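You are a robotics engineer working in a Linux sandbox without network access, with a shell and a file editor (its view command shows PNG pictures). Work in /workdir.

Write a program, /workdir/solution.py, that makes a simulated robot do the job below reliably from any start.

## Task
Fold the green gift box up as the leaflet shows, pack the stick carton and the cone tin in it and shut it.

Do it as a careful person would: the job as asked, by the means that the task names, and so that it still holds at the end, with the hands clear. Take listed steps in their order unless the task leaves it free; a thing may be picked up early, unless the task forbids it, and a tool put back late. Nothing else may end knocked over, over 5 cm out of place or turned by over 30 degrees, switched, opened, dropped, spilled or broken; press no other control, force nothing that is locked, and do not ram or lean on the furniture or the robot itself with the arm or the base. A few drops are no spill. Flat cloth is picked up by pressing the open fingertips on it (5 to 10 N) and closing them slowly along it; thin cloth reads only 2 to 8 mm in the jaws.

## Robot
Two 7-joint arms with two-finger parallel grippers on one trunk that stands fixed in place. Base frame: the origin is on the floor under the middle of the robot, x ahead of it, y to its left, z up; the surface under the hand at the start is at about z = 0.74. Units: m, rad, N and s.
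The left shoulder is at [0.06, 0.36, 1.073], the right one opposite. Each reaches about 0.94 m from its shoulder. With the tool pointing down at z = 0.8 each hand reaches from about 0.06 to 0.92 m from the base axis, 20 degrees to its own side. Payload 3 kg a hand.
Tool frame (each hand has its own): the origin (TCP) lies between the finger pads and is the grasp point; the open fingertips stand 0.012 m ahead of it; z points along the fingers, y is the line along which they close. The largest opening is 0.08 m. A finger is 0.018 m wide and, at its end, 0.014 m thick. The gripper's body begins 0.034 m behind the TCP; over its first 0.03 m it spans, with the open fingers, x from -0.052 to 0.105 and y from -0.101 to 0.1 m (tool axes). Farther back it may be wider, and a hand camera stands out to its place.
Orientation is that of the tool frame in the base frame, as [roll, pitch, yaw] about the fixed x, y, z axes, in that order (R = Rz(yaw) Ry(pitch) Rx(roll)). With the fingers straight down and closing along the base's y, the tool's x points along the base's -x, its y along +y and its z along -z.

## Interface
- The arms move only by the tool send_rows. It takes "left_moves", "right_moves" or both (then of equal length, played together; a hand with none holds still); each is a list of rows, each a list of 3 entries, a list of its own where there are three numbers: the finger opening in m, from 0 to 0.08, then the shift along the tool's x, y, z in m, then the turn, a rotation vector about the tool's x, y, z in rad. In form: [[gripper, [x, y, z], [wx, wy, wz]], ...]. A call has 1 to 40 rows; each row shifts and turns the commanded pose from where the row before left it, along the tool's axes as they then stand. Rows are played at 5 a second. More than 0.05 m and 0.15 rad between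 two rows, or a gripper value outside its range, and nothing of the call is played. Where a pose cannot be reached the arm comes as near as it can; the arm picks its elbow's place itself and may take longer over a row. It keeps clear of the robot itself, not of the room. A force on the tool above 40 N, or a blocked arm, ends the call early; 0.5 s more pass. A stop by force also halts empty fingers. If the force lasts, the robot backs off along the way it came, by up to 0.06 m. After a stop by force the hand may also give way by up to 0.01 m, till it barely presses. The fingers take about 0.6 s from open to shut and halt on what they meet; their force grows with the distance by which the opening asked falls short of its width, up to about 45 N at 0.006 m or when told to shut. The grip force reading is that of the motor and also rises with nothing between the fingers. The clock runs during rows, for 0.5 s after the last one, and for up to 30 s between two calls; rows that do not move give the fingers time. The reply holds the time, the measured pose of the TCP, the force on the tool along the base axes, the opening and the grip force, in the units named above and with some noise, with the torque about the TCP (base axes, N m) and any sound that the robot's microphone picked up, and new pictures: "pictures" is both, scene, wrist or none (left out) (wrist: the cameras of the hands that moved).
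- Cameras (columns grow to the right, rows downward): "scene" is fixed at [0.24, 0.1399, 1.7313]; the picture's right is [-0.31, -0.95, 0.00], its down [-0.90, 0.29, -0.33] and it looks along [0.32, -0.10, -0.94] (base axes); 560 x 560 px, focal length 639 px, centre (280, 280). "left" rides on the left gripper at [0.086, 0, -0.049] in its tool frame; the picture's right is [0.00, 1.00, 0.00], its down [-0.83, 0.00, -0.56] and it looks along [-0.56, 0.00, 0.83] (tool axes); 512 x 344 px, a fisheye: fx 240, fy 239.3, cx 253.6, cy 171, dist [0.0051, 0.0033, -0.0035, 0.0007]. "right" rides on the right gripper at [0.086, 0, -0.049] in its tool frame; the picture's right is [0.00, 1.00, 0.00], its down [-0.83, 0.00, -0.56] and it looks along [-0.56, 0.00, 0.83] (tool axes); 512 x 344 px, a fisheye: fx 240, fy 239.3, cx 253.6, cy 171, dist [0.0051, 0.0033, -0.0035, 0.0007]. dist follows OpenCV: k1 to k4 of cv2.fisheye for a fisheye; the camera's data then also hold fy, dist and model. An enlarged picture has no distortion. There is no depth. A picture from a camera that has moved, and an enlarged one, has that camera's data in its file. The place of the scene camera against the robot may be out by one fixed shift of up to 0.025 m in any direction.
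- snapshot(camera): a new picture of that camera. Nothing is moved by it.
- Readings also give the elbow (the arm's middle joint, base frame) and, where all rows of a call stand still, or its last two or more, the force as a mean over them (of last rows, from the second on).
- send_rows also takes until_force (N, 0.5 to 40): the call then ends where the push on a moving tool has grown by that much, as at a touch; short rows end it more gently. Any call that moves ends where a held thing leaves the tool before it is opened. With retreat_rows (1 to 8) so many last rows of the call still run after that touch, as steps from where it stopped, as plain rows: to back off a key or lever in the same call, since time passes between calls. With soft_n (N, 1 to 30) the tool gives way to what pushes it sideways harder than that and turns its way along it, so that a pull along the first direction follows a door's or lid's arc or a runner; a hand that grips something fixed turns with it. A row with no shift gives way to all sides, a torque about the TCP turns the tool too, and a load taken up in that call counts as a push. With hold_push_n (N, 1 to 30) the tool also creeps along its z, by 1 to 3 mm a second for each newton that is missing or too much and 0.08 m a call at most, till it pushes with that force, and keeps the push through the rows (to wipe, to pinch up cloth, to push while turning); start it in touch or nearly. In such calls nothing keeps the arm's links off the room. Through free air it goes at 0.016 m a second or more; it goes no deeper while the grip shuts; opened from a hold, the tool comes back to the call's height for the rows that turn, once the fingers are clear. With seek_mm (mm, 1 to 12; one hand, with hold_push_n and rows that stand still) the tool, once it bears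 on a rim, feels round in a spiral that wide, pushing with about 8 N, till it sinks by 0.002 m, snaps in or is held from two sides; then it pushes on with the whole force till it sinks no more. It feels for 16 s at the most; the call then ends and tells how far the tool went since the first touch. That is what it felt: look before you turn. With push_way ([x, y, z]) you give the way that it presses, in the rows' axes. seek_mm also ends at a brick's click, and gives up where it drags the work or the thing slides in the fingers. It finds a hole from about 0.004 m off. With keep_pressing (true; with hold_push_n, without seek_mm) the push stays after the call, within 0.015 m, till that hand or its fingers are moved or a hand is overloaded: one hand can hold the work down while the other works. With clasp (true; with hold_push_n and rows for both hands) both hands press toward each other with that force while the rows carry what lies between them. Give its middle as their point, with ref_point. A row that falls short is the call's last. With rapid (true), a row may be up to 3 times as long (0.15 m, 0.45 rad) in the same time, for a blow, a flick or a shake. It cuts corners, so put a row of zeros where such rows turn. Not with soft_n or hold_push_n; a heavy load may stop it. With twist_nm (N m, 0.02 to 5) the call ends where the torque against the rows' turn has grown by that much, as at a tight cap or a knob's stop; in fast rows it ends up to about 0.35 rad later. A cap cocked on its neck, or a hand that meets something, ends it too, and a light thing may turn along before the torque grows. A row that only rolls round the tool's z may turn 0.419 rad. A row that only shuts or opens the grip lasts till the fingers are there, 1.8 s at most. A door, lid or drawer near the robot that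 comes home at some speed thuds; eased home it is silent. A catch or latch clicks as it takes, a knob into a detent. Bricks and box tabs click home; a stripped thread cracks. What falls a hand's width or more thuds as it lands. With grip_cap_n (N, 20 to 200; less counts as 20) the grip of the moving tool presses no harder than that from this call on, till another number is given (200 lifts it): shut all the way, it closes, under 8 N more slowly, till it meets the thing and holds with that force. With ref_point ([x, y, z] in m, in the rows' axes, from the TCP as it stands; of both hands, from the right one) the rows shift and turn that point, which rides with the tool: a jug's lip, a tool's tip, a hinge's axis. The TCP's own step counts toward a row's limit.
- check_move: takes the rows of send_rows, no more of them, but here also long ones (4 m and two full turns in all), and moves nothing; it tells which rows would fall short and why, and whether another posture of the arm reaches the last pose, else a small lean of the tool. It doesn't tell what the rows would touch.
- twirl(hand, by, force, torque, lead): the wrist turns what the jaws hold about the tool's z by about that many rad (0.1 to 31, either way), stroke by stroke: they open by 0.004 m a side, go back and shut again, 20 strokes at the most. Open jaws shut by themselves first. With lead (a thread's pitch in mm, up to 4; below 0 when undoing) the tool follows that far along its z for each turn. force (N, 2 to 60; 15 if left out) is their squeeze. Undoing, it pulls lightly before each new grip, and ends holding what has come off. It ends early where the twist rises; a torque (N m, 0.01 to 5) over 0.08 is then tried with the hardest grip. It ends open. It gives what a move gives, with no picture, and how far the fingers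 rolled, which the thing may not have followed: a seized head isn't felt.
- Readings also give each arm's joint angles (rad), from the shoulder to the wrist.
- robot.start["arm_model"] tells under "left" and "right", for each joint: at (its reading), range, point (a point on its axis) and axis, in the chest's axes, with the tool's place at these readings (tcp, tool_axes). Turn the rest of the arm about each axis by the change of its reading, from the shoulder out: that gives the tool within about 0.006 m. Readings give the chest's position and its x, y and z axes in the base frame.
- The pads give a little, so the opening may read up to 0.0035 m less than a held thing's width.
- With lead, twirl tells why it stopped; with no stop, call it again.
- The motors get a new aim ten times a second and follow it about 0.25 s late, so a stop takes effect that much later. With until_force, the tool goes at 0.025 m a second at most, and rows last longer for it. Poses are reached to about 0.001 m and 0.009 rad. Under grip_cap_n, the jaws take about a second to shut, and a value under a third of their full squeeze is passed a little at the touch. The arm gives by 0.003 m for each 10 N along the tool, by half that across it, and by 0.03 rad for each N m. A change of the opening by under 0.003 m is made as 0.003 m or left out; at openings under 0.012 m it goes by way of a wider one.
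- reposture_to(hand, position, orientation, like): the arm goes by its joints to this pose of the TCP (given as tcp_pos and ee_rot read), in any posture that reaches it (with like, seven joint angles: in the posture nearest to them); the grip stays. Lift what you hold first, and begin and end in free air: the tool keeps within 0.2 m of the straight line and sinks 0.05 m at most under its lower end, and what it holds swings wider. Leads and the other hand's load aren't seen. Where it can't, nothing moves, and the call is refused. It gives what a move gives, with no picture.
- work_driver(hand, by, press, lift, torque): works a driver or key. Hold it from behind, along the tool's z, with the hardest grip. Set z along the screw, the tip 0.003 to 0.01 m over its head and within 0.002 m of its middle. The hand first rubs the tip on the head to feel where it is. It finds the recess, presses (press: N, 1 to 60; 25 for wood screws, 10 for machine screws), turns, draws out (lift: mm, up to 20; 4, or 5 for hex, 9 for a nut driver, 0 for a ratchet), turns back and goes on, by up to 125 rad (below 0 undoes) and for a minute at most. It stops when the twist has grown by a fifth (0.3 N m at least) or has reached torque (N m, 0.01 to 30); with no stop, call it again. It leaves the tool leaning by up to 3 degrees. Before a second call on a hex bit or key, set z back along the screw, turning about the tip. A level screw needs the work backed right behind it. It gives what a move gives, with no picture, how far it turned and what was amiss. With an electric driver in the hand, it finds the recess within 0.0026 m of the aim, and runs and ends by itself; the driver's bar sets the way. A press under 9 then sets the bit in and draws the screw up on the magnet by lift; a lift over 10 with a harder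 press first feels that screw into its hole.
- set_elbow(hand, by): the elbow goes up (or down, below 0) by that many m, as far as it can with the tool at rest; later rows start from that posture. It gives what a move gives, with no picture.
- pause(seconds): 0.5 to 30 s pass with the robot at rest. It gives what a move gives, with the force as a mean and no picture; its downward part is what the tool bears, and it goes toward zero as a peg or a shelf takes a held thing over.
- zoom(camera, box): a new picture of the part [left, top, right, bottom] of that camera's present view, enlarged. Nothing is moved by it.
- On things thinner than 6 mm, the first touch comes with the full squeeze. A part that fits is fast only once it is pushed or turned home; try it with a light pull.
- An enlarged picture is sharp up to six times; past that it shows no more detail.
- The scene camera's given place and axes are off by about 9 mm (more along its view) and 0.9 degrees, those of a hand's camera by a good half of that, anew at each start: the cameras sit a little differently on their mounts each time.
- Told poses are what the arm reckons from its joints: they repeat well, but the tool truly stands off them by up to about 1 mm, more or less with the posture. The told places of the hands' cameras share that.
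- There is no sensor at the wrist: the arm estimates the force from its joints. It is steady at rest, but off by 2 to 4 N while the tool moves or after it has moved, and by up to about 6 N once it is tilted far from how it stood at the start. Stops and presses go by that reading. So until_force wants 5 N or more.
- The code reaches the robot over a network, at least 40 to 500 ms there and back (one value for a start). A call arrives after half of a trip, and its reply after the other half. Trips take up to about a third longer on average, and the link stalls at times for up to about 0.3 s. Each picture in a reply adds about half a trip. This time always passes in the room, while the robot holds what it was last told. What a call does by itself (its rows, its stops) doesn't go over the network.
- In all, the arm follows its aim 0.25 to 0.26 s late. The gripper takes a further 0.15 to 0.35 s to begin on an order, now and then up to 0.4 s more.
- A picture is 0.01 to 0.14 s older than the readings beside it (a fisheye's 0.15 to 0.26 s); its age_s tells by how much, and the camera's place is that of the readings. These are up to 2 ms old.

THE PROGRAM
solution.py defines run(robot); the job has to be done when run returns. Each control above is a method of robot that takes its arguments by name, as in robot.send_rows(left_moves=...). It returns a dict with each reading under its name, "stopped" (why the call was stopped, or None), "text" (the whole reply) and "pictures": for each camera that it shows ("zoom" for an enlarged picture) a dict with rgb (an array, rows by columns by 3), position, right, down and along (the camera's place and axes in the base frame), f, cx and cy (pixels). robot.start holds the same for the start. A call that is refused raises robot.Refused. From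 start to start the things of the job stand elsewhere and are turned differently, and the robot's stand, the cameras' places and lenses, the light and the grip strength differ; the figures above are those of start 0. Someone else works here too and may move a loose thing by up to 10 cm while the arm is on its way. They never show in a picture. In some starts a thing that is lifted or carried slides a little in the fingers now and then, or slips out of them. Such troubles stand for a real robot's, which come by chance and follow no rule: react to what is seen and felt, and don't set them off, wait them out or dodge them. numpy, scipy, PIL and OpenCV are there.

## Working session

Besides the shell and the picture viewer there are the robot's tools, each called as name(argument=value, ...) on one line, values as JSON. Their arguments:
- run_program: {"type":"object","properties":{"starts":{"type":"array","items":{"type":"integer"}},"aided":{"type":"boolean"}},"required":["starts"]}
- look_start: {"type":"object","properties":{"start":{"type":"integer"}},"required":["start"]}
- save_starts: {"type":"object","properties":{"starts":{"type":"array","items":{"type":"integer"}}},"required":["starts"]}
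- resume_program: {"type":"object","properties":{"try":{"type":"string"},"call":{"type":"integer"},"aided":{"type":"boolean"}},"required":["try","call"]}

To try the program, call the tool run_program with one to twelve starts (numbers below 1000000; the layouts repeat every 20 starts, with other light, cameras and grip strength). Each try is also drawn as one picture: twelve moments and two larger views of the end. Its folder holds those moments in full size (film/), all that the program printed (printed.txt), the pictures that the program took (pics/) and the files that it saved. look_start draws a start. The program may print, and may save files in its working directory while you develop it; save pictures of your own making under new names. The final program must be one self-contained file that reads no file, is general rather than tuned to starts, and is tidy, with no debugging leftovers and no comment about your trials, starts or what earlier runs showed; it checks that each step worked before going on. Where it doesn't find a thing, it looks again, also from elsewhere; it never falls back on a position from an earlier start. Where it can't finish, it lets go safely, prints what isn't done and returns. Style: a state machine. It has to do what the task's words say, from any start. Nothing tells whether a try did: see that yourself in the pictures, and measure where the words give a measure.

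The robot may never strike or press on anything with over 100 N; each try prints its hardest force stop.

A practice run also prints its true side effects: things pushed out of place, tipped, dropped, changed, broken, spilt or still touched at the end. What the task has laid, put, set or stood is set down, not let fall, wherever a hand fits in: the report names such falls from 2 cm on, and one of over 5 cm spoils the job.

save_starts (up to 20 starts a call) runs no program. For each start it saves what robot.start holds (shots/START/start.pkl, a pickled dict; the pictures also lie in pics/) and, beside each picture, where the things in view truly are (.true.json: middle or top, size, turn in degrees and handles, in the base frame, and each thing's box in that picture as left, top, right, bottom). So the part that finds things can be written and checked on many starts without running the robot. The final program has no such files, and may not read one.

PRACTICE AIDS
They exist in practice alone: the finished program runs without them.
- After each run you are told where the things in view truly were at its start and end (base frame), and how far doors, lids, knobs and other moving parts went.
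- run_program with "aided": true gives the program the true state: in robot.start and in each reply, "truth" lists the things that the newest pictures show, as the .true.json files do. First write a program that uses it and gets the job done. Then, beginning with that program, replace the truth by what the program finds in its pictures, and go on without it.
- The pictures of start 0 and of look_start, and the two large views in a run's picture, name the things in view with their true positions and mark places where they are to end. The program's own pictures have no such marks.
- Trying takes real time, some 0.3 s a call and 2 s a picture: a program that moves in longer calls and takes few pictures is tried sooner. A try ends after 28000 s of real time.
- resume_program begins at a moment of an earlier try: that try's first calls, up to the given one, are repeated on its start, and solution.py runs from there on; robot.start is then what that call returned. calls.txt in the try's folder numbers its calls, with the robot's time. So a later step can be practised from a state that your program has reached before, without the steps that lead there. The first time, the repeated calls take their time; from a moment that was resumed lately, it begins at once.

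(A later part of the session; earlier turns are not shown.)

run_program(starts=[222,223,226,227,228,229,233,235,236,237,238,239], aided=false)

```text
start 222: the program ran to its end; ended at 627 s after 266 calls; force stops 1, the hardest at 40 N; side effects: none; picture: runs/127_start222/film.png
truly, at the start (base frame, m): green gift box middle [0.5, 0.034, 0.741], turned 140.0 degrees; stick carton middle [0.448, 0.419, 0.749], turned -41.0 degrees; green gift box inside top [0.497, 0.031, 0.743], turned 140.0 degrees; cone tin middle [0.503, -0.359, 0.749], turned 111.0 degrees; green gift box right front ear middle [0.455, 0.183, 0.741], turned to -0.0 degrees (shut 90.0, open 0.0); green gift box front wall middle [0.556, 0.1, 0.741], turned to 0.0 degrees (shut 90.0, open 0.0); green gift box right outer wall middle [0.393, 0.123, 0.741], turned to -0.0 degrees (shut 90.0, open 0.0); green gift box left inner wall middle [0.658, -0.099, 0.741], turned to 0.0 degrees (shut 90.0, open 0.0); green gift box right wall top middle [0.367, 0.145, 0.741], turned to 0.0 degrees (shut 90.0, open 0.0); green gift box left back ear middle [0.545, -0.115, 0.741], turned to 0.0 degrees (shut 90.0, open 0.0); green gift box right inner wall middle [0.342, 0.166, 0.741], turned to 0.0 degrees (shut 90.0, open 0.0); green gift box left lid wing middle [0.48, -0.176, 0.741], turned to 0.0 degrees (shut 90.0, open 0.0); green gift box left wall top middle [0.632, -0.077, 0.741], turned to 0.0 degrees (shut 90.0, open 0.0); green gift box left outer wall middle [0.606, -0.056, 0.741], turned to -0.0 degrees (shut 90.0, open 0.0); green gift box right back ear middle [0.345, 0.051, 0.741], turned to 0.0 degrees (shut 90.0, open 0.0); green gift box left front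 ear middle [0.655, 0.016, 0.741], turned to -0.0 degrees (shut 90.0, open 0.0)
truly, at the end (base frame, m): green gift box right wall top middle [0.49, -0.047, 0.803], turned to 89.2 degrees (shut 90.0, open 0.0); green gift box left wall top middle [0.477, 0.163, 0.803], turned to 89.3 degrees (shut 90.0, open 0.0); green gift box right outer wall middle [0.49, -0.05, 0.772], turned to 89.5 degrees (shut 90.0, open 0.0); green gift box left outer wall middle [0.477, 0.166, 0.772], turned to 89.5 degrees (shut 90.0, open 0.0); green gift box right inner wall middle [0.49, -0.043, 0.773], turned to 90.1 degrees (shut 90.0, open 0.0); green gift box left inner wall middle [0.478, 0.159, 0.773], turned to 90.1 degrees (shut 90.0, open 0.0); green gift box lid middle [0.484, 0.058, 0.8], turned to 91.2 degrees (shut 90.0, open 0.0); green gift box front wall middle [0.427, 0.055, 0.772], turned to 89.2 degrees (shut 90.0, open 0.0); leaflet middle [0.833, 0.093, 0.873], turned -90.0 degrees
truly, parts that move: green gift box right front ear turns from 90 (shut) to 0 (open) degrees: -0 at the start, -50.5 to 89.9 on the way, 89.5 at the end; green gift box front wall turns from 90 (shut) to 0 (open) degrees: 0 at the start, 0 to 152.5 on the way, 89.2 at the end; green gift box right outer wall turns from 90 (shut) to 0 (open) degrees: -0 at the start, -0 to 90.4 on the way, 89.5 at the end; green gift box left inner wall turns from 90 (shut) to 0 (open) degrees: 0 at the start, 0 to 107 on the way, 90.1 at the end; green gift box right wall top turns from 90 (shut) to 0 (open) degrees: 0 at the start, 0 to 99.1 on the way, 89.2 at the end; green gift box left back ear turns from 90 (shut) to 0 (open) degrees: 0 at the start, -22.8 to 90 on the way, 89.5 at the end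; green gift box right inner wall turns from 90 (shut) to 0 (open) degrees: 0 at the start, 0 to 106.2 on the way, 90.1 at the end; green gift box left lid wing turns from 90 (shut) to 0 (open) degrees: 0 at the start, 0 to 162.8 on the way, 95.5 at the end

start 223: the program ran to its end; ended at 680 s after 248 calls; force stops 0; side effects: stick carton was let fall 3 cm into its place; picture: runs/127_start223/film.png
truly, at the start (base frame, m): green gift box middle [0.414, 0.024, 0.741], turned -93.0 degrees; stick carton middle [0.451, 0.382, 0.749], turned -108.0 degrees; green gift box inside top [0.418, 0.023, 0.743], turned -93.0 degrees; cone tin middle [0.603, -0.231, 0.749], turned 101.0 degrees; green gift box left back ear middle [0.506, 0.149, 0.741], turned to 0.0 degrees (shut 90.0, open 0.0); green gift box left inner wall middle [0.424, 0.23, 0.741], turned to 0.0 degrees (shut 90.0, open 0.0); green gift box left wall top middle [0.422, 0.196, 0.741], turned to 0.0 degrees (shut 90.0, open 0.0); green gift box left outer wall middle [0.421, 0.163, 0.741], turned to -0.0 degrees (shut 90.0, open 0.0); green gift box left lid wing middle [0.593, 0.134, 0.741], turned to 0.0 degrees (shut 90.0, open 0.0); green gift box left front ear middle [0.335, 0.158, 0.741], turned to -0.0 degrees (shut 90.0, open 0.0); green gift box right back ear middle [0.493, -0.11, 0.741], turned to 0.0 degrees (shut 90.0, open 0.0); green gift box right lid wing middle [0.581, -0.104, 0.741], turned to 0.0 degrees (shut 90.0, open 0.0); green gift box back wall middle [0.501, 0.019, 0.741], turned to -0.0 degrees (shut 90.0, open 0.0); green gift box right outer wall middle [0.407, -0.115, 0.741], turned to 0.0 degrees (shut 90.0, open 0.0); green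 gift box right wall top middle [0.405, -0.149, 0.741], turned to 0.0 degrees (shut 90.0, open 0.0); green gift box right inner wall middle [0.404, -0.182, 0.741], turned to 0.0 degrees (shut 90.0, open 0.0)
truly, at the end (base frame, m): green gift box middle [0.48, 0.059, 0.741], turned -88.0 degrees; green gift box right wall top middle [0.483, -0.047, 0.803], turned to 89.5 degrees (shut 90.0, open 0.0); green gift box left wall top middle [0.477, 0.164, 0.803], turned to 86.7 degrees (shut 90.0, open 0.0); green gift box right outer wall middle [0.483, -0.05, 0.772], turned to 89.5 degrees (shut 90.0, open 0.0); green gift box left outer wall middle [0.477, 0.167, 0.772], turned to 89.6 degrees (shut 90.0, open 0.0); green gift box right inner wall middle [0.483, -0.043, 0.773], turned to 89.8 degrees (shut 90.0, open 0.0); green gift box left inner wall middle [0.477, 0.16, 0.773], turned to 92.6 degrees (shut 90.0, open 0.0); green gift box lid middle [0.481, 0.059, 0.8], turned to 91.0 degrees (shut 90.0, open 0.0); green gift box tuck flap middle [0.426, 0.057, 0.771], turned to 88.6 degrees (shut 90.0, open 0.0); green gift box front wall middle [0.423, 0.057, 0.772], turned to 89.2 degrees (shut 90.0, open 0.0); green gift box back wall middle [0.536, 0.06, 0.772], turned to 91.2 degrees (shut 90.0, open 0.0); leaflet middle [0.824, -0.014, 0.873], turned -94.0 degrees
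truly, parts that move: green gift box left back ear turns from 90 (shut) to 0 (open) degrees: 0 at the start, -18.4 to 90 on the way, 89.5 at the end; green gift box left inner wall turns from 90 (shut) to 0 (open) degrees: 0 at the start, 0 to 109.1 on the way, 92.6 at the end; green gift box left wall top turns from 90 (shut) to 0 (open) degrees: 0 at the start, -0.5 to 98.9 on the way, 86.7 at the end; green gift box left outer wall turns from 90 (shut) to 0 (open) degrees: -0 at the start, -0 to 90.4 on the way, 89.6 at the end; green gift box left lid wing turns from 90 (shut) to 0 (open) degrees: 0 at the start, 0 to 162.9 on the way, 96.2 at the end; green gift box left front ear turns from 90 (shut) to 0 (open) degrees: -0 at the start, -50.6 to 90 on the way, 89.5 at the end; green gift box right back ear turns from 90 (shut) to 0 (open) degrees: 0 at the start, -18.4 to 90 on the way, 89.5 at the end; green gift box right lid wing turns from 90 (shut) to 0 (open) degrees: 0 at the start, 0 to 164.3 on the way, 96 at the end

start 226: the program ran to its end; ended at 649 s after 285 calls; force stops 0; side effects: stick carton was let fall 4 cm into its place; picture: runs/127_start226/film.png
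truly, at the start (base frame, m): green gift box middle [0.43, 0.113, 0.741], turned -69.0 degrees; stick carton middle [0.503, 0.465, 0.749], turned 117.0 degrees; green gift box inside top [0.434, 0.114, 0.743], turned -69.0 degrees; cone tin middle [0.462, -0.271, 0.749], turned -82.0 degrees; green gift box right inner wall middle [0.506, -0.079, 0.741], turned to 0.0 degrees (shut 90.0, open 0.0); green gift box right wall top middle [0.494, -0.048, 0.741], turned to 0.0 degrees (shut 90.0, open 0.0); green gift box right outer wall middle [0.481, -0.016, 0.741], turned to -0.0 degrees (shut 90.0, open 0.0); green gift box right back ear middle [0.558, 0.023, 0.741], turned to 0.0 degrees (shut 90.0, open 0.0); green gift box right front ear middle [0.398, -0.039, 0.741], turned to -0.0 degrees (shut 90.0, open 0.0); green gift box right lid wing middle [0.635, 0.065, 0.741], turned to 0.0 degrees (shut 90.0, open 0.0); green gift box back wall middle [0.512, 0.145, 0.741], turned to -0.0 degrees (shut 90.0, open 0.0); green gift box front wall middle [0.35, 0.081, 0.741], turned to 0.0 degrees (shut 90.0, open 0.0); green gift box left lid wing middle [0.548, 0.287, 0.741], turned to 0.0 degrees (shut 90.0, open 0.0); green gift box left back ear middle [0.463, 0.265, 0.741], turned to 0.0 degrees (shut 90.0, open 0.0); green gift box left inner wall middle [0.355, 0.305, 0.741], turned to 0.0 degrees (shut 90.0, open 0.0); green gift box left wall top middle [0.367, 0.274, 0.741], turned to 0.0 degrees (shut 90.0, open 0.0)
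truly, at the end (base frame, m): green gift box left wall top middle [0.475, 0.164, 0.803], turned to 87.9 degrees (shut 90.0, open 0.0); green gift box right wall top middle [0.484, -0.046, 0.803], turned to 89.1 degrees (shut 90.0, open 0.0); green gift box left outer wall middle [0.475, 0.167, 0.772], turned to 89.5 degrees (shut 90.0, open 0.0); green gift box right outer wall middle [0.484, -0.049, 0.772], turned to 89.5 degrees (shut 90.0, open 0.0); green gift box left lid wing middle [0.476, 0.153, 0.779], turned to 96.2 degrees (shut 90.0, open 0.0); green gift box right lid wing middle [0.483, -0.036, 0.779], turned to 96.1 degrees (shut 90.0, open 0.0); green gift box left inner wall middle [0.476, 0.16, 0.773], turned to 91.4 degrees (shut 90.0, open 0.0); green gift box right inner wall middle [0.483, -0.042, 0.773], turned to 90.2 degrees (shut 90.0, open 0.0); green gift box lid middle [0.48, 0.059, 0.801], turned to 90.1 degrees (shut 90.0, open 0.0); green gift box tuck flap middle [0.426, 0.057, 0.773], turned to 89.5 degrees (shut 90.0, open 0.0); green gift box front wall middle [0.423, 0.057, 0.772], turned to 89.1 degrees (shut 90.0, open 0.0)
truly, parts that move: green gift box right inner wall turns from 90 (shut) to 0 (open) degrees: 0 at the start, 0 to 108.6 on the way, 90.2 at the end; green gift box right wall top turns from 90 (shut) to 0 (open) degrees: 0 at the start, 0 to 99.2 on the way, 89.1 at the end; green gift box right outer wall turns from 90 (shut) to 0 (open) degrees: -0 at the start, -0 to 90.3 on the way, 89.5 at the end; green gift box right back ear turns from 90 (shut) to 0 (open) degrees: 0 at the start, -19.6 to 89.8 on the way, 89.5 at the end; green gift box right front ear turns from 90 (shut) to 0 (open) degrees: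 -0 at the start, -47.5 to 89.8 on the way, 89.5 at the end; green gift box right lid wing turns from 90 (shut) to 0 (open) degrees: 0 at the start, 0 to 163.6 on the way, 96.1 at the end; green gift box back wall turns from 90 (shut) to 0 (open) degrees: -0 at the start, -0 to 144.6 on the way, 91.2 at the end; green gift box front wall turns from 90 (shut) to 0 (open) degrees: 0 at the start, 0 to 151.6 on the way, 89.1 at the end
carton: an item slipped from the fingers

start 227: the program ran to its end; ended at 703 s after 271 calls; force stops 1, the hardest at 40 N; side effects: stick carton was let fall 2 cm into its place; picture: runs/127_start227/film.png
truly, at the start (base frame, m): green gift box middle [0.546, -0.105, 0.741], turned -77.0 degrees; stick carton middle [0.551, 0.315, 0.749], turned 63.0 degrees; green gift box inside top [0.55, -0.105, 0.743], turned -77.0 degrees; cone tin middle [0.494, -0.349, 0.749], turned 19.0 degrees; green gift box right front ear middle [0.49, -0.251, 0.741], turned to -0.0 degrees (shut 90.0, open 0.0); green gift box right wall top middle [0.583, -0.274, 0.741], turned to 0.0 degrees (shut 90.0, open 0.0); green gift box right inner wall middle [0.59, -0.307, 0.741], turned to 0.0 degrees (shut 90.0, open 0.0); green gift box right outer wall middle [0.576, -0.241, 0.741], turned to 0.0 degrees (shut 90.0, open 0.0); green gift box left lid wing middle [0.689, 0.049, 0.741], turned to 0.0 degrees (shut 90.0, open 0.0); green gift box right back ear middle [0.658, -0.214, 0.741], turned to 0.0 degrees (shut 90.0, open 0.0); green gift box front wall middle [0.461, -0.124, 0.741], turned to 0.0 degrees (shut 90.0, open 0.0); green gift box left back ear middle [0.601, 0.04, 0.741], turned to 0.0 degrees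 (shut 90.0, open 0.0); green gift box left inner wall middle [0.501, 0.096, 0.741], turned to 0.0 degrees (shut 90.0, open 0.0); green gift box left wall top middle [0.508, 0.063, 0.741], turned to 0.0 degrees (shut 90.0, open 0.0); green gift box left outer wall middle [0.516, 0.03, 0.741], turned to -0.0 degrees (shut 90.0, open 0.0); green gift box back wall middle [0.631, -0.087, 0.741], turned to -0.0 degrees (shut 90.0, open 0.0)
truly, at the end (base frame, m): green gift box right wall top middle [0.488, -0.048, 0.803], turned to 89.4 degrees (shut 90.0, open 0.0); green gift box left wall top middle [0.485, 0.162, 0.803], turned to 88.7 degrees (shut 90.0, open 0.0); green gift box right outer wall middle [0.488, -0.052, 0.772], turned to 89.5 degrees (shut 90.0, open 0.0); green gift box left outer wall middle [0.485, 0.165, 0.772], turned to 89.5 degrees (shut 90.0, open 0.0); green gift box right lid wing middle [0.488, -0.038, 0.779], turned to 95.0 degrees (shut 90.0, open 0.0); green gift box right inner wall middle [0.488, -0.044, 0.773], turned to 89.9 degrees (shut 90.0, open 0.0); green gift box left inner wall middle [0.485, 0.158, 0.773], turned to 90.6 degrees (shut 90.0, open 0.0); green gift box left lid wing middle [0.485, 0.151, 0.779], turned to 98.0 degrees (shut 90.0, open 0.0); green gift box lid middle [0.487, 0.057, 0.801], turned to 90.3 degrees (shut 90.0, open 0.0); green gift box tuck flap middle [0.433, 0.056, 0.773], turned to 89.3 degrees (shut 90.0, open 0.0); green gift box front wall middle [0.43, 0.056, 0.772], turned to 89.2 degrees (shut 90.0, open 0.0); green gift box back wall middle [0.542, 0.058, 0.772], turned to 91.2 degrees (shut 90.0, open 0.0)
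truly, parts that move: green gift box right front ear turns from 90 (shut) to 0 (open) degrees: -0 at the start, -49.1 to 89.8 on the way, 89.5 at the end; green gift box right wall top turns from 90 (shut) to 0 (open) degrees: 0 at the start, 0 to 99.1 on the way, 89.4 at the end; green gift box right inner wall turns from 90 (shut) to 0 (open) degrees: 0 at the start, 0 to 109.8 on the way, 89.9 at the end; green gift box right outer wall turns from 90 (shut) to 0 (open) degrees: 0 at the start, 0 to 90.3 on the way, 89.5 at the end; green gift box left lid wing turns from 90 (shut) to 0 (open) degrees: 0 at the start, 0 to 165.6 on the way, 98 at the end; green gift box right back ear turns from 90 (shut) to 0 (open) degrees: 0 at the start, -17.6 to 89.8 on the way, 89.5 at the end; green gift box front wall turns from 90 (shut) to 0 (open) degrees: 0 at the start, -0.9 to 152.1 on the way, 89.2 at the end; green gift box left back ear turns from 90 (shut) to 0 (open) degrees: 0 at the start, -17.6 to 90.1 on the way, 89.5 at the end
align: an item slipped from the fingers

start 228: the program ran to its end; ended at 738 s after 324 calls; force stops 0; side effects: stick carton was let fall 3 cm into its place; picture: runs/127_start228/film.png
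truly, at the start (base frame, m): green gift box middle [0.482, 0.05, 0.741], turned -115.0 degrees; stick carton middle [0.523, 0.372, 0.749], turned 153.0 degrees; green gift box inside top [0.485, 0.049, 0.743], turned -115.0 degrees; cone tin middle [0.552, -0.259, 0.749], turned 114.0 degrees; green gift box left inner wall middle [0.567, 0.238, 0.741], turned to 0.0 degrees (shut 90.0, open 0.0); green gift box left front ear middle [0.458, 0.204, 0.741], turned to -0.0 degrees (shut 90.0, open 0.0); green gift box left wall top middle [0.554, 0.208, 0.741], turned to 0.0 degrees (shut 90.0, open 0.0); green gift box right back ear middle [0.506, -0.103, 0.741], turned to 0.0 degrees (shut 90.0, open 0.0); green gift box right lid wing middle [0.59, -0.13, 0.741], turned to 0.0 degrees (shut 90.0, open 0.0); green gift box left outer wall middle [0.539, 0.177, 0.741], turned to -0.0 degrees (shut 90.0, open 0.0); green gift box right outer wall middle [0.424, -0.076, 0.741], turned to 0.0 degrees (shut 90.0, open 0.0); green gift box right wall top middle [0.41, -0.107, 0.741], turned to 0.0 degrees (shut 90.0, open 0.0); green gift box back wall middle [0.561, 0.014, 0.741], turned to -0.0 degrees (shut 90.0, open 0.0); green gift box lid middle [0.639, -0.021, 0.741], turned to -0.0 degrees (shut 90.0, open 0.0); green gift box right inner wall middle [0.396, -0.137, 0.741], turned to 0.0 degrees (shut 90.0, open 0.0); green gift box tuck flap middle [0.713, -0.055, 0.741], turned to -0.0 degrees (shut 90.0, open 0.0)
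truly, at the end (base frame, m): green gift box right wall top middle [0.487, -0.047, 0.803], turned to 88.1 degrees (shut 90.0, open 0.0); green gift box left wall top middle [0.48, 0.163, 0.803], turned to 88.7 degrees (shut 90.0, open 0.0); green gift box right outer wall middle [0.487, -0.05, 0.772], turned to 89.5 degrees (shut 90.0, open 0.0); green gift box left outer wall middle [0.48, 0.167, 0.772], turned to 89.5 degrees (shut 90.0, open 0.0); green gift box right inner wall middle [0.487, -0.043, 0.773], turned to 91.2 degrees (shut 90.0, open 0.0); green gift box left inner wall middle [0.48, 0.16, 0.773], turned to 90.6 degrees (shut 90.0, open 0.0); green gift box left lid wing middle [0.481, 0.154, 0.778], turned to 94.2 degrees (shut 90.0, open 0.0); green gift box lid middle [0.483, 0.058, 0.8], turned to 91.1 degrees (shut 90.0, open 0.0); green gift box front wall middle [0.426, 0.056, 0.772], turned to 89.1 degrees (shut 90.0, open 0.0)
truly, parts that move: green gift box left inner wall turns from 90 (shut) to 0 (open) degrees: 0 at the start, 0 to 109 on the way, 90.6 at the end; green gift box left front ear turns from 90 (shut) to 0 (open) degrees: -0 at the start, -53.7 to 90 on the way, 89.5 at the end; green gift box left wall top turns from 90 (shut) to 0 (open) degrees: 0 at the start, -0.5 to 99.2 on the way, 88.7 at the end; green gift box right back ear turns from 90 (shut) to 0 (open) degrees: 0 at the start, -20.5 to 90 on the way, 89.5 at the end; green gift box right lid wing turns from 90 (shut) to 0 (open) degrees: 0 at the start, 0 to 164.2 on the way, 96.3 at the end; green gift box left outer wall turns from 90 (shut) to 0 (open) degrees: -0 at the start, -0 to 90.4 on the way, 89.5 at the end; green gift box right outer wall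 turns from 90 (shut) to 0 (open) degrees: 0 at the start, 0 to 90.4 on the way, 89.5 at the end; green gift box right wall top turns from 90 (shut) to 0 (open) degrees: 0 at the start, 0 to 99.3 on the way, 88.1 at the end
tin: the fingers missed the cone tin
tin: an item slipped from the fingers

start 229: the program ran to its end; ended at 655 s after 249 calls; force stops 0; side effects: stick carton was let fall 4 cm into its place; picture: runs/127_start229/film.png
truly, at the start (base frame, m): green gift box middle [0.423, -0.116, 0.741], turned -109.0 degrees; stick carton middle [0.471, 0.23, 0.749], turned 50.0 degrees; green gift box inside top [0.427, -0.118, 0.743], turned -109.0 degrees; cone tin middle [0.399, -0.418, 0.749], turned 125.0 degrees; green gift box right inner wall middle [0.356, -0.312, 0.741], turned to 0.0 degrees (shut 90.0, open 0.0); green gift box right wall top middle [0.367, -0.28, 0.741], turned to 0.0 degrees (shut 90.0, open 0.0); green gift box right back ear middle [0.462, -0.267, 0.741], turned to 0.0 degrees (shut 90.0, open 0.0); green gift box right outer wall middle [0.378, -0.248, 0.741], turned to -0.0 degrees (shut 90.0, open 0.0); green gift box left back ear middle [0.546, -0.021, 0.741], turned to 0.0 degrees (shut 90.0, open 0.0); green gift box left wall top middle [0.479, 0.047, 0.741], turned to 0.0 degrees (shut 90.0, open 0.0); green gift box left inner wall middle [0.49, 0.079, 0.741], turned to 0.0 degrees (shut 90.0, open 0.0); green gift box left outer wall middle [0.468, 0.015, 0.741], turned to -0.0 degrees (shut 90.0, open 0.0); green gift box right lid wing middle [0.548, -0.286, 0.741], turned to 0.0 degrees (shut 90.0, open 0.0); green gift box right front ear middle [0.3, -0.212, 0.741],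 turned to -0.0 degrees (shut 90.0, open 0.0); green gift box left lid wing middle [0.626, -0.059, 0.741], turned to 0.0 degrees (shut 90.0, open 0.0); green gift box back wall middle [0.506, -0.145, 0.741], turned to -0.0 degrees (shut 90.0, open 0.0)
truly, at the end (base frame, m): green gift box right wall top middle [0.477, -0.045, 0.803], turned to 89.3 degrees (shut 90.0, open 0.0); green gift box left wall top middle [0.485, 0.165, 0.803], turned to 87.0 degrees (shut 90.0, open 0.0); green gift box right outer wall middle [0.476, -0.049, 0.772], turned to 89.5 degrees (shut 90.0, open 0.0); green gift box left outer wall middle [0.485, 0.168, 0.772], turned to 89.5 degrees (shut 90.0, open 0.0); green gift box right lid wing middle [0.477, -0.035, 0.779], turned to 96.2 degrees (shut 90.0, open 0.0); green gift box right inner wall middle [0.477, -0.041, 0.773], turned to 90.1 degrees (shut 90.0, open 0.0); green gift box left lid wing middle [0.485, 0.155, 0.779], turned to 95.5 degrees (shut 90.0, open 0.0); green gift box left inner wall middle [0.485, 0.161, 0.773], turned to 92.3 degrees (shut 90.0, open 0.0); green gift box lid middle [0.481, 0.06, 0.801], turned to 90.4 degrees (shut 90.0, open 0.0); green gift box front wall middle [0.424, 0.062, 0.772], turned to 89.2 degrees (shut 90.0, open 0.0); leaflet middle [0.825, -0.116, 0.873], turned -90.0 degrees; folded orange t-shirt middle [0.469, 0.672, 0.791], turned -90.0 degrees; folded orange t-shirt middle [0.476, 0.672, 0.771], turned -89.0 degrees; folded orange t-shirt middle [0.463, 0.677, 0.75], turned -91.0 degrees
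truly, parts that move: green gift box right inner wall turns from 90 (shut) to 0 (open) degrees: 0 at the start, 0 to 104.8 on the way, 90.1 at the end; green gift box right wall top turns from 90 (shut) to 0 (open) degrees: 0 at the start, 0 to 99.1 on the way, 89.3 at the end; green gift box right back ear turns from 90 (shut) to 0 (open) degrees: 0 at the start, -18 to 90 on the way, 89.5 at the end; green gift box right outer wall turns from 90 (shut) to 0 (open) degrees: -0 at the start, -0 to 90.4 on the way, 89.5 at the end; green gift box left back ear turns from 90 (shut) to 0 (open) degrees: 0 at the start, -18 to 90 on the way, 89.5 at the end; green gift box left wall top turns from 90 (shut) to 0 (open) degrees: 0 at the start, -0.5 to 99 on the way, 87 at the end; green gift box left inner wall turns from 90 (shut) to 0 (open) degrees: 0 at the start, 0 to 109.8 on the way, 92.3 at the end; green gift box left outer wall turns from 90 (shut) to 0 (open) degrees: -0 at the start, -0 to 90.4 on the way, 89.5 at the end

start 233: the program ran to its end; ended at 701 s after 302 calls; force stops 4, the hardest at 40 N; side effects: stick carton was let fall 2 cm into its place; picture: runs/127_start233/film.png
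truly, at the start (base frame, m): green gift box middle [0.492, -0.102, 0.741], turned 146.0 degrees; stick carton middle [0.449, 0.282, 0.749], turned -154.0 degrees; green gift box inside top [0.49, -0.106, 0.743], turned 146.0 degrees; cone tin middle [0.638, -0.348, 0.749], turned -173.0 degrees; green gift box left lid wing middle [0.493, -0.313, 0.741], turned to 0.0 degrees (shut 90.0, open 0.0); green gift box left back ear middle [0.551, -0.246, 0.741], turned to 0.0 degrees (shut 90.0, open 0.0); green gift box lid middle [0.395, -0.245, 0.741], turned to -0.0 degrees (shut 90.0, open 0.0); green gift box tuck flap middle [0.348, -0.312, 0.741], turned to -0.0 degrees (shut 90.0, open 0.0); green gift box back wall middle [0.443, -0.174, 0.741], turned to -0.0 degrees (shut 90.0, open 0.0); green gift box left outer wall middle [0.607, -0.181, 0.741], turned to -0.0 degrees (shut 90.0, open 0.0); green gift box left wall top middle [0.635, -0.2, 0.741], turned to 0.0 degrees (shut 90.0, open 0.0); green gift box right front ear middle [0.433, 0.042, 0.741], turned to -0.0 degrees (shut 90.0, open 0.0); green gift box front wall middle [0.541, -0.031, 0.741], turned to 0.0 degrees (shut 90.0, open 0.0); green gift box left inner wall middle [0.662, -0.219, 0.741], turned to 0.0 degrees (shut 90.0, open 0.0); green gift box right lid wing middle [0.296, -0.177, 0.741], turned to -0.0 degrees (shut 90.0, open 0.0); green gift box right back ear middle [0.336, -0.099, 0.741], turned to -0.0 degrees (shut 90.0, open 0.0)
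truly, at the end (base frame, m): green gift box right wall top middle [0.48, -0.045, 0.803], turned to 88.8 degrees (shut 90.0, open 0.0); green gift box left wall top middle [0.479, 0.165, 0.803], turned to 87.5 degrees (shut 90.0, open 0.0); green gift box right outer wall middle [0.48, -0.049, 0.772], turned to 89.5 degrees (shut 90.0, open 0.0); green gift box left outer wall middle [0.479, 0.169, 0.772], turned to 89.6 degrees (shut 90.0, open 0.0); green gift box right inner wall middle [0.48, -0.041, 0.773], turned to 90.5 degrees (shut 90.0, open 0.0); green gift box left lid wing middle [0.479, 0.155, 0.778], turned to 95.2 degrees (shut 90.0, open 0.0); green gift box left inner wall middle [0.479, 0.161, 0.773], turned to 91.8 degrees (shut 90.0, open 0.0); green gift box lid middle [0.48, 0.06, 0.801], turned to 90.6 degrees (shut 90.0, open 0.0); green gift box tuck flap middle [0.425, 0.06, 0.772], turned to 89.0 degrees (shut 90.0, open 0.0); green gift box front wall middle [0.422, 0.06, 0.772], turned to 89.2 degrees (shut 90.0, open 0.0)
truly, parts that move: green gift box left lid wing turns from 90 (shut) to 0 (open) degrees: 0 at the start, 0 to 161.8 on the way, 95.2 at the end; green gift box left back ear turns from 90 (shut) to 0 (open) degrees: 0 at the start, -19.4 to 90 on the way, 89.5 at the end; green gift box lid turns from 90 (shut) to 0 (open) degrees: -0 at the start, -0.7 to 90.6 on the way, 90.6 at the end; green gift box tuck flap turns from 90 (shut) to 0 (open) degrees: -0 at the start, -0.9 to 116.9 on the way, 89 at the end; green gift box back wall turns from 90 (shut) to 0 (open) degrees: -0 at the start, -0 to 144.6 on the way, 91.2 at the end; green gift box left outer wall turns from 90 (shut) to 0 (open) degrees: -0 at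 the start, -0 to 90.4 on the way, 89.6 at the end; green gift box left wall top turns from 90 (shut) to 0 (open) degrees: 0 at the start, -0.5 to 99 on the way, 87.5 at the end; green gift box right front ear turns from 90 (shut) to 0 (open) degrees: -0 at the start, -50.5 to 90 on the way, 89.5 at the end
tin: an item slipped from the fingers

start 235: the program ran to its end; ended at 643 s after 283 calls; force stops 0; side effects: stick carton was let fall 4 cm into its place; picture: runs/127_start235/film.png
truly, at the start (base frame, m): green gift box middle [0.448, 0.072, 0.741], turned -85.0 degrees; stick carton middle [0.54, 0.356, 0.749], turned -57.0 degrees; green gift box inside top [0.452, 0.072, 0.743], turned -85.0 degrees; cone tin middle [0.543, -0.303, 0.749], turned 52.0 degrees; green gift box right back ear middle [0.544, -0.051, 0.741], turned to 0.0 degrees (shut 90.0, open 0.0); green gift box right inner wall middle [0.465, -0.134, 0.741], turned to 0.0 degrees (shut 90.0, open 0.0); green gift box right wall top middle [0.462, -0.101, 0.741], turned to 0.0 degrees (shut 90.0, open 0.0); green gift box left lid wing middle [0.611, 0.205, 0.741], turned to 0.0 degrees (shut 90.0, open 0.0); green gift box right outer wall middle [0.46, -0.067, 0.741], turned to -0.0 degrees (shut 90.0, open 0.0); green gift box left back ear middle [0.523, 0.208, 0.741], turned to 0.0 degrees (shut 90.0, open 0.0); green gift box right lid wing middle [0.631, -0.033, 0.741], turned to 0.0 degrees (shut 90.0, open 0.0); green gift box left inner wall middle [0.432, 0.277, 0.741], turned to 0.0 degrees (shut 90.0, open 0.0); green gift box left wall top middle [0.434, 0.244, 0.741], turned to 0.0 degrees (shut 90.0, open 0.0); green gift box left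 outer wall middle [0.437, 0.21, 0.741], turned to -0.0 degrees (shut 90.0, open 0.0); green gift box right front ear middle [0.374, -0.065, 0.741], turned to -0.0 degrees (shut 90.0, open 0.0); green gift box lid middle [0.62, 0.086, 0.741], turned to -0.0 degrees (shut 90.0, open 0.0)
truly, at the end (base frame, m): green gift box middle [0.483, 0.057, 0.741], turned -87.0 degrees; green gift box right wall top middle [0.489, -0.048, 0.803], turned to 89.1 degrees (shut 90.0, open 0.0); green gift box left wall top middle [0.477, 0.162, 0.803], turned to 88.3 degrees (shut 90.0, open 0.0); green gift box right outer wall middle [0.489, -0.051, 0.772], turned to 89.5 degrees (shut 90.0, open 0.0); green gift box left outer wall middle [0.477, 0.165, 0.772], turned to 89.5 degrees (shut 90.0, open 0.0); green gift box right inner wall middle [0.489, -0.044, 0.773], turned to 90.2 degrees (shut 90.0, open 0.0); green gift box right lid wing middle [0.489, -0.037, 0.778], turned to 96.5 degrees (shut 90.0, open 0.0); green gift box left inner wall middle [0.477, 0.158, 0.773], turned to 91.0 degrees (shut 90.0, open 0.0); green gift box lid middle [0.483, 0.057, 0.801], turned to 90.8 degrees (shut 90.0, open 0.0); green gift box tuck flap middle [0.429, 0.054, 0.772], turned to 88.8 degrees (shut 90.0, open 0.0); green gift box front wall middle [0.426, 0.054, 0.772], turned to 89.2 degrees (shut 90.0, open 0.0); green gift box back wall middle [0.539, 0.06, 0.772], turned to 91.2 degrees (shut 90.0, open 0.0)
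truly, parts that move: green gift box right back ear turns from 90 (shut) to 0 (open) degrees: 0 at the start, -19.1 to 90 on the way, 89.5 at the end; green gift box right inner wall turns from 90 (shut) to 0 (open) degrees: 0 at the start, 0 to 107.7 on the way, 90.2 at the end; green gift box right wall top turns from 90 (shut) to 0 (open) degrees: 0 at the start, 0 to 99.2 on the way, 89.1 at the end; green gift box left lid wing turns from 90 (shut) to 0 (open) degrees: 0 at the start, 0 to 165.6 on the way, 97.6 at the end; green gift box right outer wall turns from 90 (shut) to 0 (open) degrees: -0 at the start, -0 to 90.4 on the way, 89.5 at the end; green gift box left back ear turns from 90 (shut) to 0 (open) degrees: 0 at the start, -19.1 to 90.3 on the way, 89.5 at the end; green gift box right lid wing turns from 90 (shut) to 0 (open) degrees: 0 at the start, 0 to 163.9 on the way, 96.5 at the end; green gift box left inner wall turns from 90 (shut) to 0 (open) degrees: 0 at the start, 0 to 108.3 on the way, 91 at the end
align: a hand met something

start 236: the program ran to its end; ended at 681 s after 274 calls; force stops 2, the hardest at 40 N; side effects: stick carton was let fall 3 cm into its place; picture: runs/127_start236/film.png
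truly, at the start (base frame, m): green gift box middle [0.51, -0.069, 0.741], turned 120.0 degrees; stick carton middle [0.38, 0.267, 0.749], turned 148.0 degrees; green gift box inside top [0.506, -0.071, 0.743], turned 120.0 degrees; cone tin middle [0.474, -0.43, 0.749], turned 76.0 degrees; green gift box left inner wall middle [0.613, -0.247, 0.741], turned to 0.0 degrees (shut 90.0, open 0.0); green gift box left wall top middle [0.597, -0.218, 0.741], turned to 0.0 degrees (shut 90.0, open 0.0); green gift box left back ear middle [0.501, -0.224, 0.741], turned to 0.0 degrees (shut 90.0, open 0.0); green gift box left outer wall middle [0.58, -0.189, 0.741], turned to -0.0 degrees (shut 90.0, open 0.0); green gift box left lid wing middle [0.42, -0.259, 0.741], turned to 0.0 degrees (shut 90.0, open 0.0); green gift box left front ear middle [0.649, -0.138, 0.741], turned to -0.0 degrees (shut 90.0, open 0.0); green gift box right front ear middle [0.519, 0.086, 0.741], turned to -0.0 degrees (shut 90.0, open 0.0); green gift box back wall middle [0.434, -0.113, 0.741], turned to -0.0 degrees (shut 90.0, open 0.0); leaflet middle [0.812, -0.118, 0.873], turned -89.0 degrees; green gift box front wall middle [0.585, -0.025, 0.741], turned to 0.0 degrees (shut 90.0, open 0.0); green gift box lid middle [0.361, -0.156, 0.741], turned to -0.0 degrees (shut 90.0, open 0.0); green gift box right outer wall middle [0.44, 0.051, 0.741], turned to -0.0 degrees (shut 90.0, open 0.0)
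truly, at the end (base frame, m): green gift box right wall top middle [0.485, -0.049, 0.803], turned to 89.4 degrees (shut 90.0, open 0.0); green gift box left wall top middle [0.479, 0.162, 0.803], turned to 88.7 degrees (shut 90.0, open 0.0); green gift box right outer wall middle [0.485, -0.052, 0.772], turned to 89.5 degrees (shut 90.0, open 0.0); green gift box left outer wall middle [0.479, 0.165, 0.772], turned to 89.5 degrees (shut 90.0, open 0.0); green gift box right inner wall middle [0.485, -0.045, 0.773], turned to 90.0 degrees (shut 90.0, open 0.0); green gift box left inner wall middle [0.479, 0.158, 0.773], turned to 90.6 degrees (shut 90.0, open 0.0); green gift box left lid wing middle [0.48, 0.15, 0.778], turned to 98.0 degrees (shut 90.0, open 0.0); green gift box lid middle [0.482, 0.057, 0.8], turned to 91.3 degrees (shut 90.0, open 0.0); green gift box front wall middle [0.425, 0.055, 0.772], turned to 89.2 degrees (shut 90.0, open 0.0); leaflet middle [0.819, -0.119, 0.873], turned -90.0 degrees; folded orange t-shirt middle [0.469, 0.722, 0.791], turned -90.0 degrees
truly, parts that move: green gift box left inner wall turns from 90 (shut) to 0 (open) degrees: 0 at the start, 0 to 107.4 on the way, 90.6 at the end; green gift box left wall top turns from 90 (shut) to 0 (open) degrees: 0 at the start, -0.5 to 99 on the way, 88.7 at the end; green gift box left back ear turns from 90 (shut) to 0 (open) degrees: 0 at the start, -21.3 to 90 on the way, 89.5 at the end; green gift box left outer wall turns from 90 (shut) to 0 (open) degrees: -0 at the start, -0 to 90.4 on the way, 89.5 at the end; green gift box left lid wing turns from 90 (shut) to 0 (open) degrees: 0 at the start, 0 to 166 on the way, 98 at the end; green gift box left front ear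 turns from 90 (shut) to 0 (open) degrees: -0 at the start, -50.5 to 90 on the way, 89.5 at the end; green gift box right front ear turns from 90 (shut) to 0 (open) degrees: -0 at the start, -50.5 to 89.9 on the way, 89.5 at the end; green gift box back wall turns from 90 (shut) to 0 (open) degrees: -0 at the start, -0.1 to 145.3 on the way, 91.1 at the end
align: a hand met something

start 237: the program ran to its end; ended at 639 s after 273 calls; force stops 0; side effects: stick carton was let fall 3 cm into its place; picture: runs/127_start237/film.png
truly, at the start (base frame, m): green gift box middle [0.418, 0.087, 0.741], turned -81.0 degrees; stick carton middle [0.469, 0.408, 0.749], turned 10.0 degrees; green gift box inside top [0.422, 0.087, 0.743], turned -81.0 degrees; cone tin middle [0.505, -0.207, 0.749], turned -129.0 degrees; green gift box right outer wall middle [0.44, -0.051, 0.741], turned to 0.0 degrees (shut 90.0, open 0.0); green gift box right back ear middle [0.523, -0.028, 0.741], turned to 0.0 degrees (shut 90.0, open 0.0); green gift box right wall top middle [0.445, -0.084, 0.741], turned to 0.0 degrees (shut 90.0, open 0.0); green gift box right inner wall middle [0.45, -0.117, 0.741], turned to 0.0 degrees (shut 90.0, open 0.0); green gift box right front ear middle [0.354, -0.055, 0.741], turned to -0.0 degrees (shut 90.0, open 0.0); green gift box right lid wing middle [0.608, -0.005, 0.741], turned to 0.0 degrees (shut 90.0, open 0.0); green gift box back wall middle [0.504, 0.1, 0.741], turned to -0.0 degrees (shut 90.0, open 0.0); green gift box left inner wall middle [0.386, 0.29, 0.741], turned to 0.0 degrees (shut 90.0, open 0.0); green gift box left wall top middle [0.392, 0.258, 0.741], turned to 0.0 degrees (shut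 90.0, open 0.0); green gift box front wall middle [0.332, 0.073, 0.741], turned to 0.0 degrees (shut 90.0, open 0.0); green gift box lid middle [0.589, 0.113, 0.741], turned to -0.0 degrees (shut 90.0, open 0.0); green gift box left outer wall middle [0.397, 0.224, 0.741], turned to -0.0 degrees (shut 90.0, open 0.0)
truly, at the end (base frame, m): green gift box right wall top middle [0.474, -0.047, 0.803], turned to 89.1 degrees (shut 90.0, open 0.0); green gift box left wall top middle [0.471, 0.163, 0.803], turned to 87.0 degrees (shut 90.0, open 0.0); green gift box right outer wall middle [0.474, -0.05, 0.772], turned to 89.5 degrees (shut 90.0, open 0.0); green gift box left outer wall middle [0.471, 0.167, 0.772], turned to 89.6 degrees (shut 90.0, open 0.0); green gift box right inner wall middle [0.474, -0.043, 0.773], turned to 90.3 degrees (shut 90.0, open 0.0); green gift box left inner wall middle [0.471, 0.16, 0.773], turned to 92.3 degrees (shut 90.0, open 0.0); green gift box lid middle [0.473, 0.058, 0.8], turned to 91.0 degrees (shut 90.0, open 0.0); green gift box front wall middle [0.415, 0.057, 0.772], turned to 89.2 degrees (shut 90.0, open 0.0); leaflet middle [0.814, 0.112, 0.873], turned -88.0 degrees
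truly, parts that move: green gift box right outer wall turns from 90 (shut) to 0 (open) degrees: 0 at the start, 0 to 90.3 on the way, 89.5 at the end; green gift box right back ear turns from 90 (shut) to 0 (open) degrees: 0 at the start, -21.2 to 89.8 on the way, 89.5 at the end; green gift box right wall top turns from 90 (shut) to 0 (open) degrees: 0 at the start, 0 to 99 on the way, 89.1 at the end; green gift box right inner wall turns from 90 (shut) to 0 (open) degrees: 0 at the start, 0 to 102.1 on the way, 90.3 at the end; green gift box right front ear turns from 90 (shut) to 0 (open) degrees: -0 at the start, -50.3 to 89.8 on the way, 89.5 at the end; green gift box right lid wing turns from 90 (shut) to 0 (open) degrees: 0 at the start, 0 to 161.8 on the way, 95 at the end; green gift box back wall turns from 90 (shut) to 0 (open) degrees: -0 at the start, -0 to 145.2 on the way, 91.2 at the end; green gift box left inner wall turns from 90 (shut) to 0 (open) degrees: 0 at the start, 0 to 109.9 on the way, 92.3 at the end

start 238: the program ran to its end; ended at 637 s after 257 calls; force stops 0; side effects: stick carton was let fall 3 cm into its place; picture: runs/127_start238/film.png
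truly, at the start (base frame, m): green gift box middle [0.416, -0.195, 0.741], turned -105.0 degrees; stick carton middle [0.537, 0.167, 0.749], turned 62.0 degrees; green gift box inside top [0.42, -0.196, 0.743], turned -105.0 degrees; cone tin middle [0.482, -0.538, 0.749], turned -1.0 degrees; green gift box left wall top middle [0.462, -0.028, 0.741], turned to 0.0 degrees (shut 90.0, open 0.0); green gift box left outer wall middle [0.453, -0.061, 0.741], turned to -0.0 degrees (shut 90.0, open 0.0); green gift box left inner wall middle [0.47, 0.004, 0.741], turned to 0.0 degrees (shut 90.0, open 0.0); green gift box left back ear middle [0.533, -0.092, 0.741], turned to 0.0 degrees (shut 90.0, open 0.0); green gift box right lid wing middle [0.551, -0.356, 0.741], turned to 0.0 degrees (shut 90.0, open 0.0); green gift box right back ear middle [0.464, -0.343, 0.741], turned to 0.0 degrees (shut 90.0, open 0.0); green gift box left front ear middle [0.368, -0.047, 0.741], turned to -0.0 degrees (shut 90.0, open 0.0); green gift box right inner wall middle [0.361, -0.393, 0.741], turned to 0.0 degrees (shut 90.0, open 0.0); green gift box right wall top middle [0.37, -0.361, 0.741], turned to 0.0 degrees (shut 90.0, open 0.0); green gift box left lid wing middle [0.614, -0.125, 0.741], turned to 0.0 degrees (shut 90.0, open 0.0); green gift box right outer wall middle [0.379, -0.329, 0.741], turned to 0.0 degrees (shut 90.0, open 0.0); green gift box back wall middle [0.5, -0.218, 0.741], turned to -0.0 degrees (shut 90.0, open 0.0)
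truly, at the end (base frame, m): green gift box right wall top middle [0.479, -0.046, 0.803], turned to 89.4 degrees (shut 90.0, open 0.0); green gift box left wall top middle [0.474, 0.164, 0.803], turned to 89.0 degrees (shut 90.0, open 0.0); green gift box right outer wall middle [0.479, -0.049, 0.772], turned to 89.5 degrees (shut 90.0, open 0.0); green gift box left outer wall middle [0.474, 0.168, 0.772], turned to 89.5 degrees (shut 90.0, open 0.0); green gift box right inner wall middle [0.479, -0.042, 0.773], turned to 89.9 degrees (shut 90.0, open 0.0); green gift box left inner wall middle [0.474, 0.16, 0.773], turned to 90.4 degrees (shut 90.0, open 0.0); green gift box lid middle [0.477, 0.059, 0.8], turned to 91.3 degrees (shut 90.0, open 0.0); green gift box front wall middle [0.42, 0.058, 0.772], turned to 89.3 degrees (shut 90.0, open 0.0); leaflet middle [0.824, -0.107, 0.873], turned -86.0 degrees; folded orange t-shirt middle [0.469, 0.672, 0.791], turned -90.0 degrees; folded orange t-shirt middle [0.476, 0.672, 0.771], turned -89.0 degrees; folded orange t-shirt middle [0.463, 0.677, 0.75], turned -91.0 degrees
truly, parts that move: green gift box left wall top turns from 90 (shut) to 0 (open) degrees: 0 at the start, -0.5 to 98.7 on the way, 89 at the end; green gift box left outer wall turns from 90 (shut) to 0 (open) degrees: -0 at the start, -0 to 90.4 on the way, 89.5 at the end; green gift box left inner wall turns from 90 (shut) to 0 (open) degrees: 0 at the start, 0 to 109.1 on the way, 90.4 at the end; green gift box left back ear turns from 90 (shut) to 0 (open) degrees: 0 at the start, -20.9 to 90 on the way, 89.5 at the end; green gift box right lid wing turns from 90 (shut) to 0 (open) degrees: 0 at the start, 0 to 161.9 on the way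, 95.1 at the end; green gift box right back ear turns from 90 (shut) to 0 (open) degrees: 0 at the start, -20.9 to 89.8 on the way, 89.5 at the end; green gift box left front ear turns from 90 (shut) to 0 (open) degrees: -0 at the start, -51.6 to 90 on the way, 89.5 at the end; green gift box right inner wall turns from 90 (shut) to 0 (open) degrees: 0 at the start, 0 to 106.3 on the way, 89.9 at the end

start 239: the program ran to its end; ended at 661 s after 257 calls; force stops 1, the hardest at 40 N; side effects: none; picture: runs/127_start239/film.png
truly, at the start (base frame, m): green gift box middle [0.4, -0.112, 0.741], turned -92.0 degrees; stick carton middle [0.492, 0.246, 0.749], turned 118.0 degrees; green gift box inside top [0.404, -0.112, 0.743], turned -92.0 degrees; cone tin middle [0.5, -0.445, 0.749], turned -162.0 degrees; green gift box left lid wing middle [0.576, 0.003, 0.741], turned to 0.0 degrees (shut 90.0, open 0.0); green gift box right inner wall middle [0.394, -0.318, 0.741], turned to 0.0 degrees (shut 90.0, open 0.0); green gift box left back ear middle [0.489, 0.016, 0.741], turned to 0.0 degrees (shut 90.0, open 0.0); green gift box right wall top middle [0.395, -0.285, 0.741], turned to 0.0 degrees (shut 90.0, open 0.0); green gift box right back ear middle [0.482, -0.244, 0.741], turned to 0.0 degrees (shut 90.0, open 0.0); green gift box left inner wall middle [0.405, 0.094, 0.741], turned to 0.0 degrees (shut 90.0, open 0.0); green gift box left wall top middle [0.404, 0.061, 0.741], turned to 0.0 degrees (shut 90.0, open 0.0); green gift box right lid wing middle [0.57, -0.236, 0.741], turned to 0.0 degrees (shut 90.0, open 0.0); green gift box left outer wall middle [0.404, 0.027, 0.741], turned to -0.0 degrees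 (shut 90.0, open 0.0); green gift box right outer wall middle [0.396, -0.251, 0.741], turned to -0.0 degrees (shut 90.0, open 0.0); green gift box lid middle [0.572, -0.117, 0.741], turned to -0.0 degrees (shut 90.0, open 0.0); green gift box back wall middle [0.487, -0.114, 0.741], turned to -0.0 degrees (shut 90.0, open 0.0)
truly, at the end (base frame, m): green gift box middle [0.476, 0.06, 0.741], turned -90.0 degrees; green gift box right wall top middle [0.476, -0.045, 0.803], turned to 87.8 degrees (shut 90.0, open 0.0); green gift box left wall top middle [0.476, 0.165, 0.803], turned to 86.9 degrees (shut 90.0, open 0.0); green gift box right outer wall middle [0.476, -0.049, 0.772], turned to 89.5 degrees (shut 90.0, open 0.0); green gift box left outer wall middle [0.476, 0.168, 0.772], turned to 89.6 degrees (shut 90.0, open 0.0); green gift box right inner wall middle [0.476, -0.042, 0.773], turned to 91.5 degrees (shut 90.0, open 0.0); green gift box left inner wall middle [0.476, 0.161, 0.773], turned to 92.4 degrees (shut 90.0, open 0.0); green gift box lid middle [0.477, 0.06, 0.8], turned to 91.1 degrees (shut 90.0, open 0.0); green gift box front wall middle [0.419, 0.06, 0.772], turned to 89.3 degrees (shut 90.0, open 0.0); green gift box back wall middle [0.532, 0.06, 0.772], turned to 91.1 degrees (shut 90.0, open 0.0); leaflet middle [0.822, -0.19, 0.873], turned -90.0 degrees; folded orange t-shirt middle [0.469, 0.672, 0.791], turned -90.0 degrees; folded orange t-shirt middle [0.476, 0.672, 0.771], turned -89.0 degrees; folded orange t-shirt middle [0.463, 0.677, 0.75], turned -91.0 degrees
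truly, parts that move: green gift box left lid wing turns from 90 (shut) to 0 (open) degrees: 0 at the start, 0 to 159.5 on the way, 93.7 at the end; green gift box right inner wall turns from 90 (shut) to 0 (open) degrees: 0 at the start, -0.1 to 110 on the way, 91.5 at the end; green gift box left back ear turns from 90 (shut) to 0 (open) degrees: 0 at the start, -19.8 to 90 on the way, 89.5 at the end; green gift box right wall top turns from 90 (shut) to 0 (open) degrees: 0 at the start, -0.1 to 99.1 on the way, 87.8 at the end; green gift box right back ear turns from 90 (shut) to 0 (open) degrees: 0 at the start, -19.8 to 90 on the way, 89.5 at the end; green gift box left inner wall turns from 90 (shut) to 0 (open) degrees: 0 at the start, 0 to 110 on the way, 92.4 at the end; green gift box left wall top turns from 90 (shut) to 0 (open) degrees: 0 at the start, -0.6 to 99.2 on the way, 86.9 at the end; green gift box right lid wing turns from 90 (shut) to 0 (open) degrees: 0 at the start, 0 to 163.7 on the way, 96.2 at the end
```

```bash
cd /workdir && cp solution.py tmp/final_b.py && for d in runs/127_start*; do echo "== $d: $(tr '\n' '|' < $d/printed.txt | cut -c1-300)"; done; ls runs/127_start222 runs/127_start222/film
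```

```text
== runs/127_start222: 
== runs/127_start223: 
== runs/127_start226: carton: an item slipped from the fingers|
== runs/127_start227: align: an item slipped from the fingers|
== runs/127_start228: tin: the fingers missed the cone tin|tin: an item slipped from the fingers|
== runs/127_start229: 
== runs/127_start233: tin: an item slipped from the fingers|
== runs/127_start235: align: a hand met something|
== runs/127_start236: align: a hand met something|
== runs/127_start237: 
== runs/127_start238: 
== runs/127_start239: 
runs/127_start222:
calls.txt
film
film.png
pics
printed.txt
solution.py

runs/127_start222/film:
00_0s.png
01_35s.png
02_62s.png
03_86s.png
04_116s.png
05_148s.png
06_207s.png
07_270s.png
08_340s.png
09_406s.png
10_509s.png
11_627s.png
```

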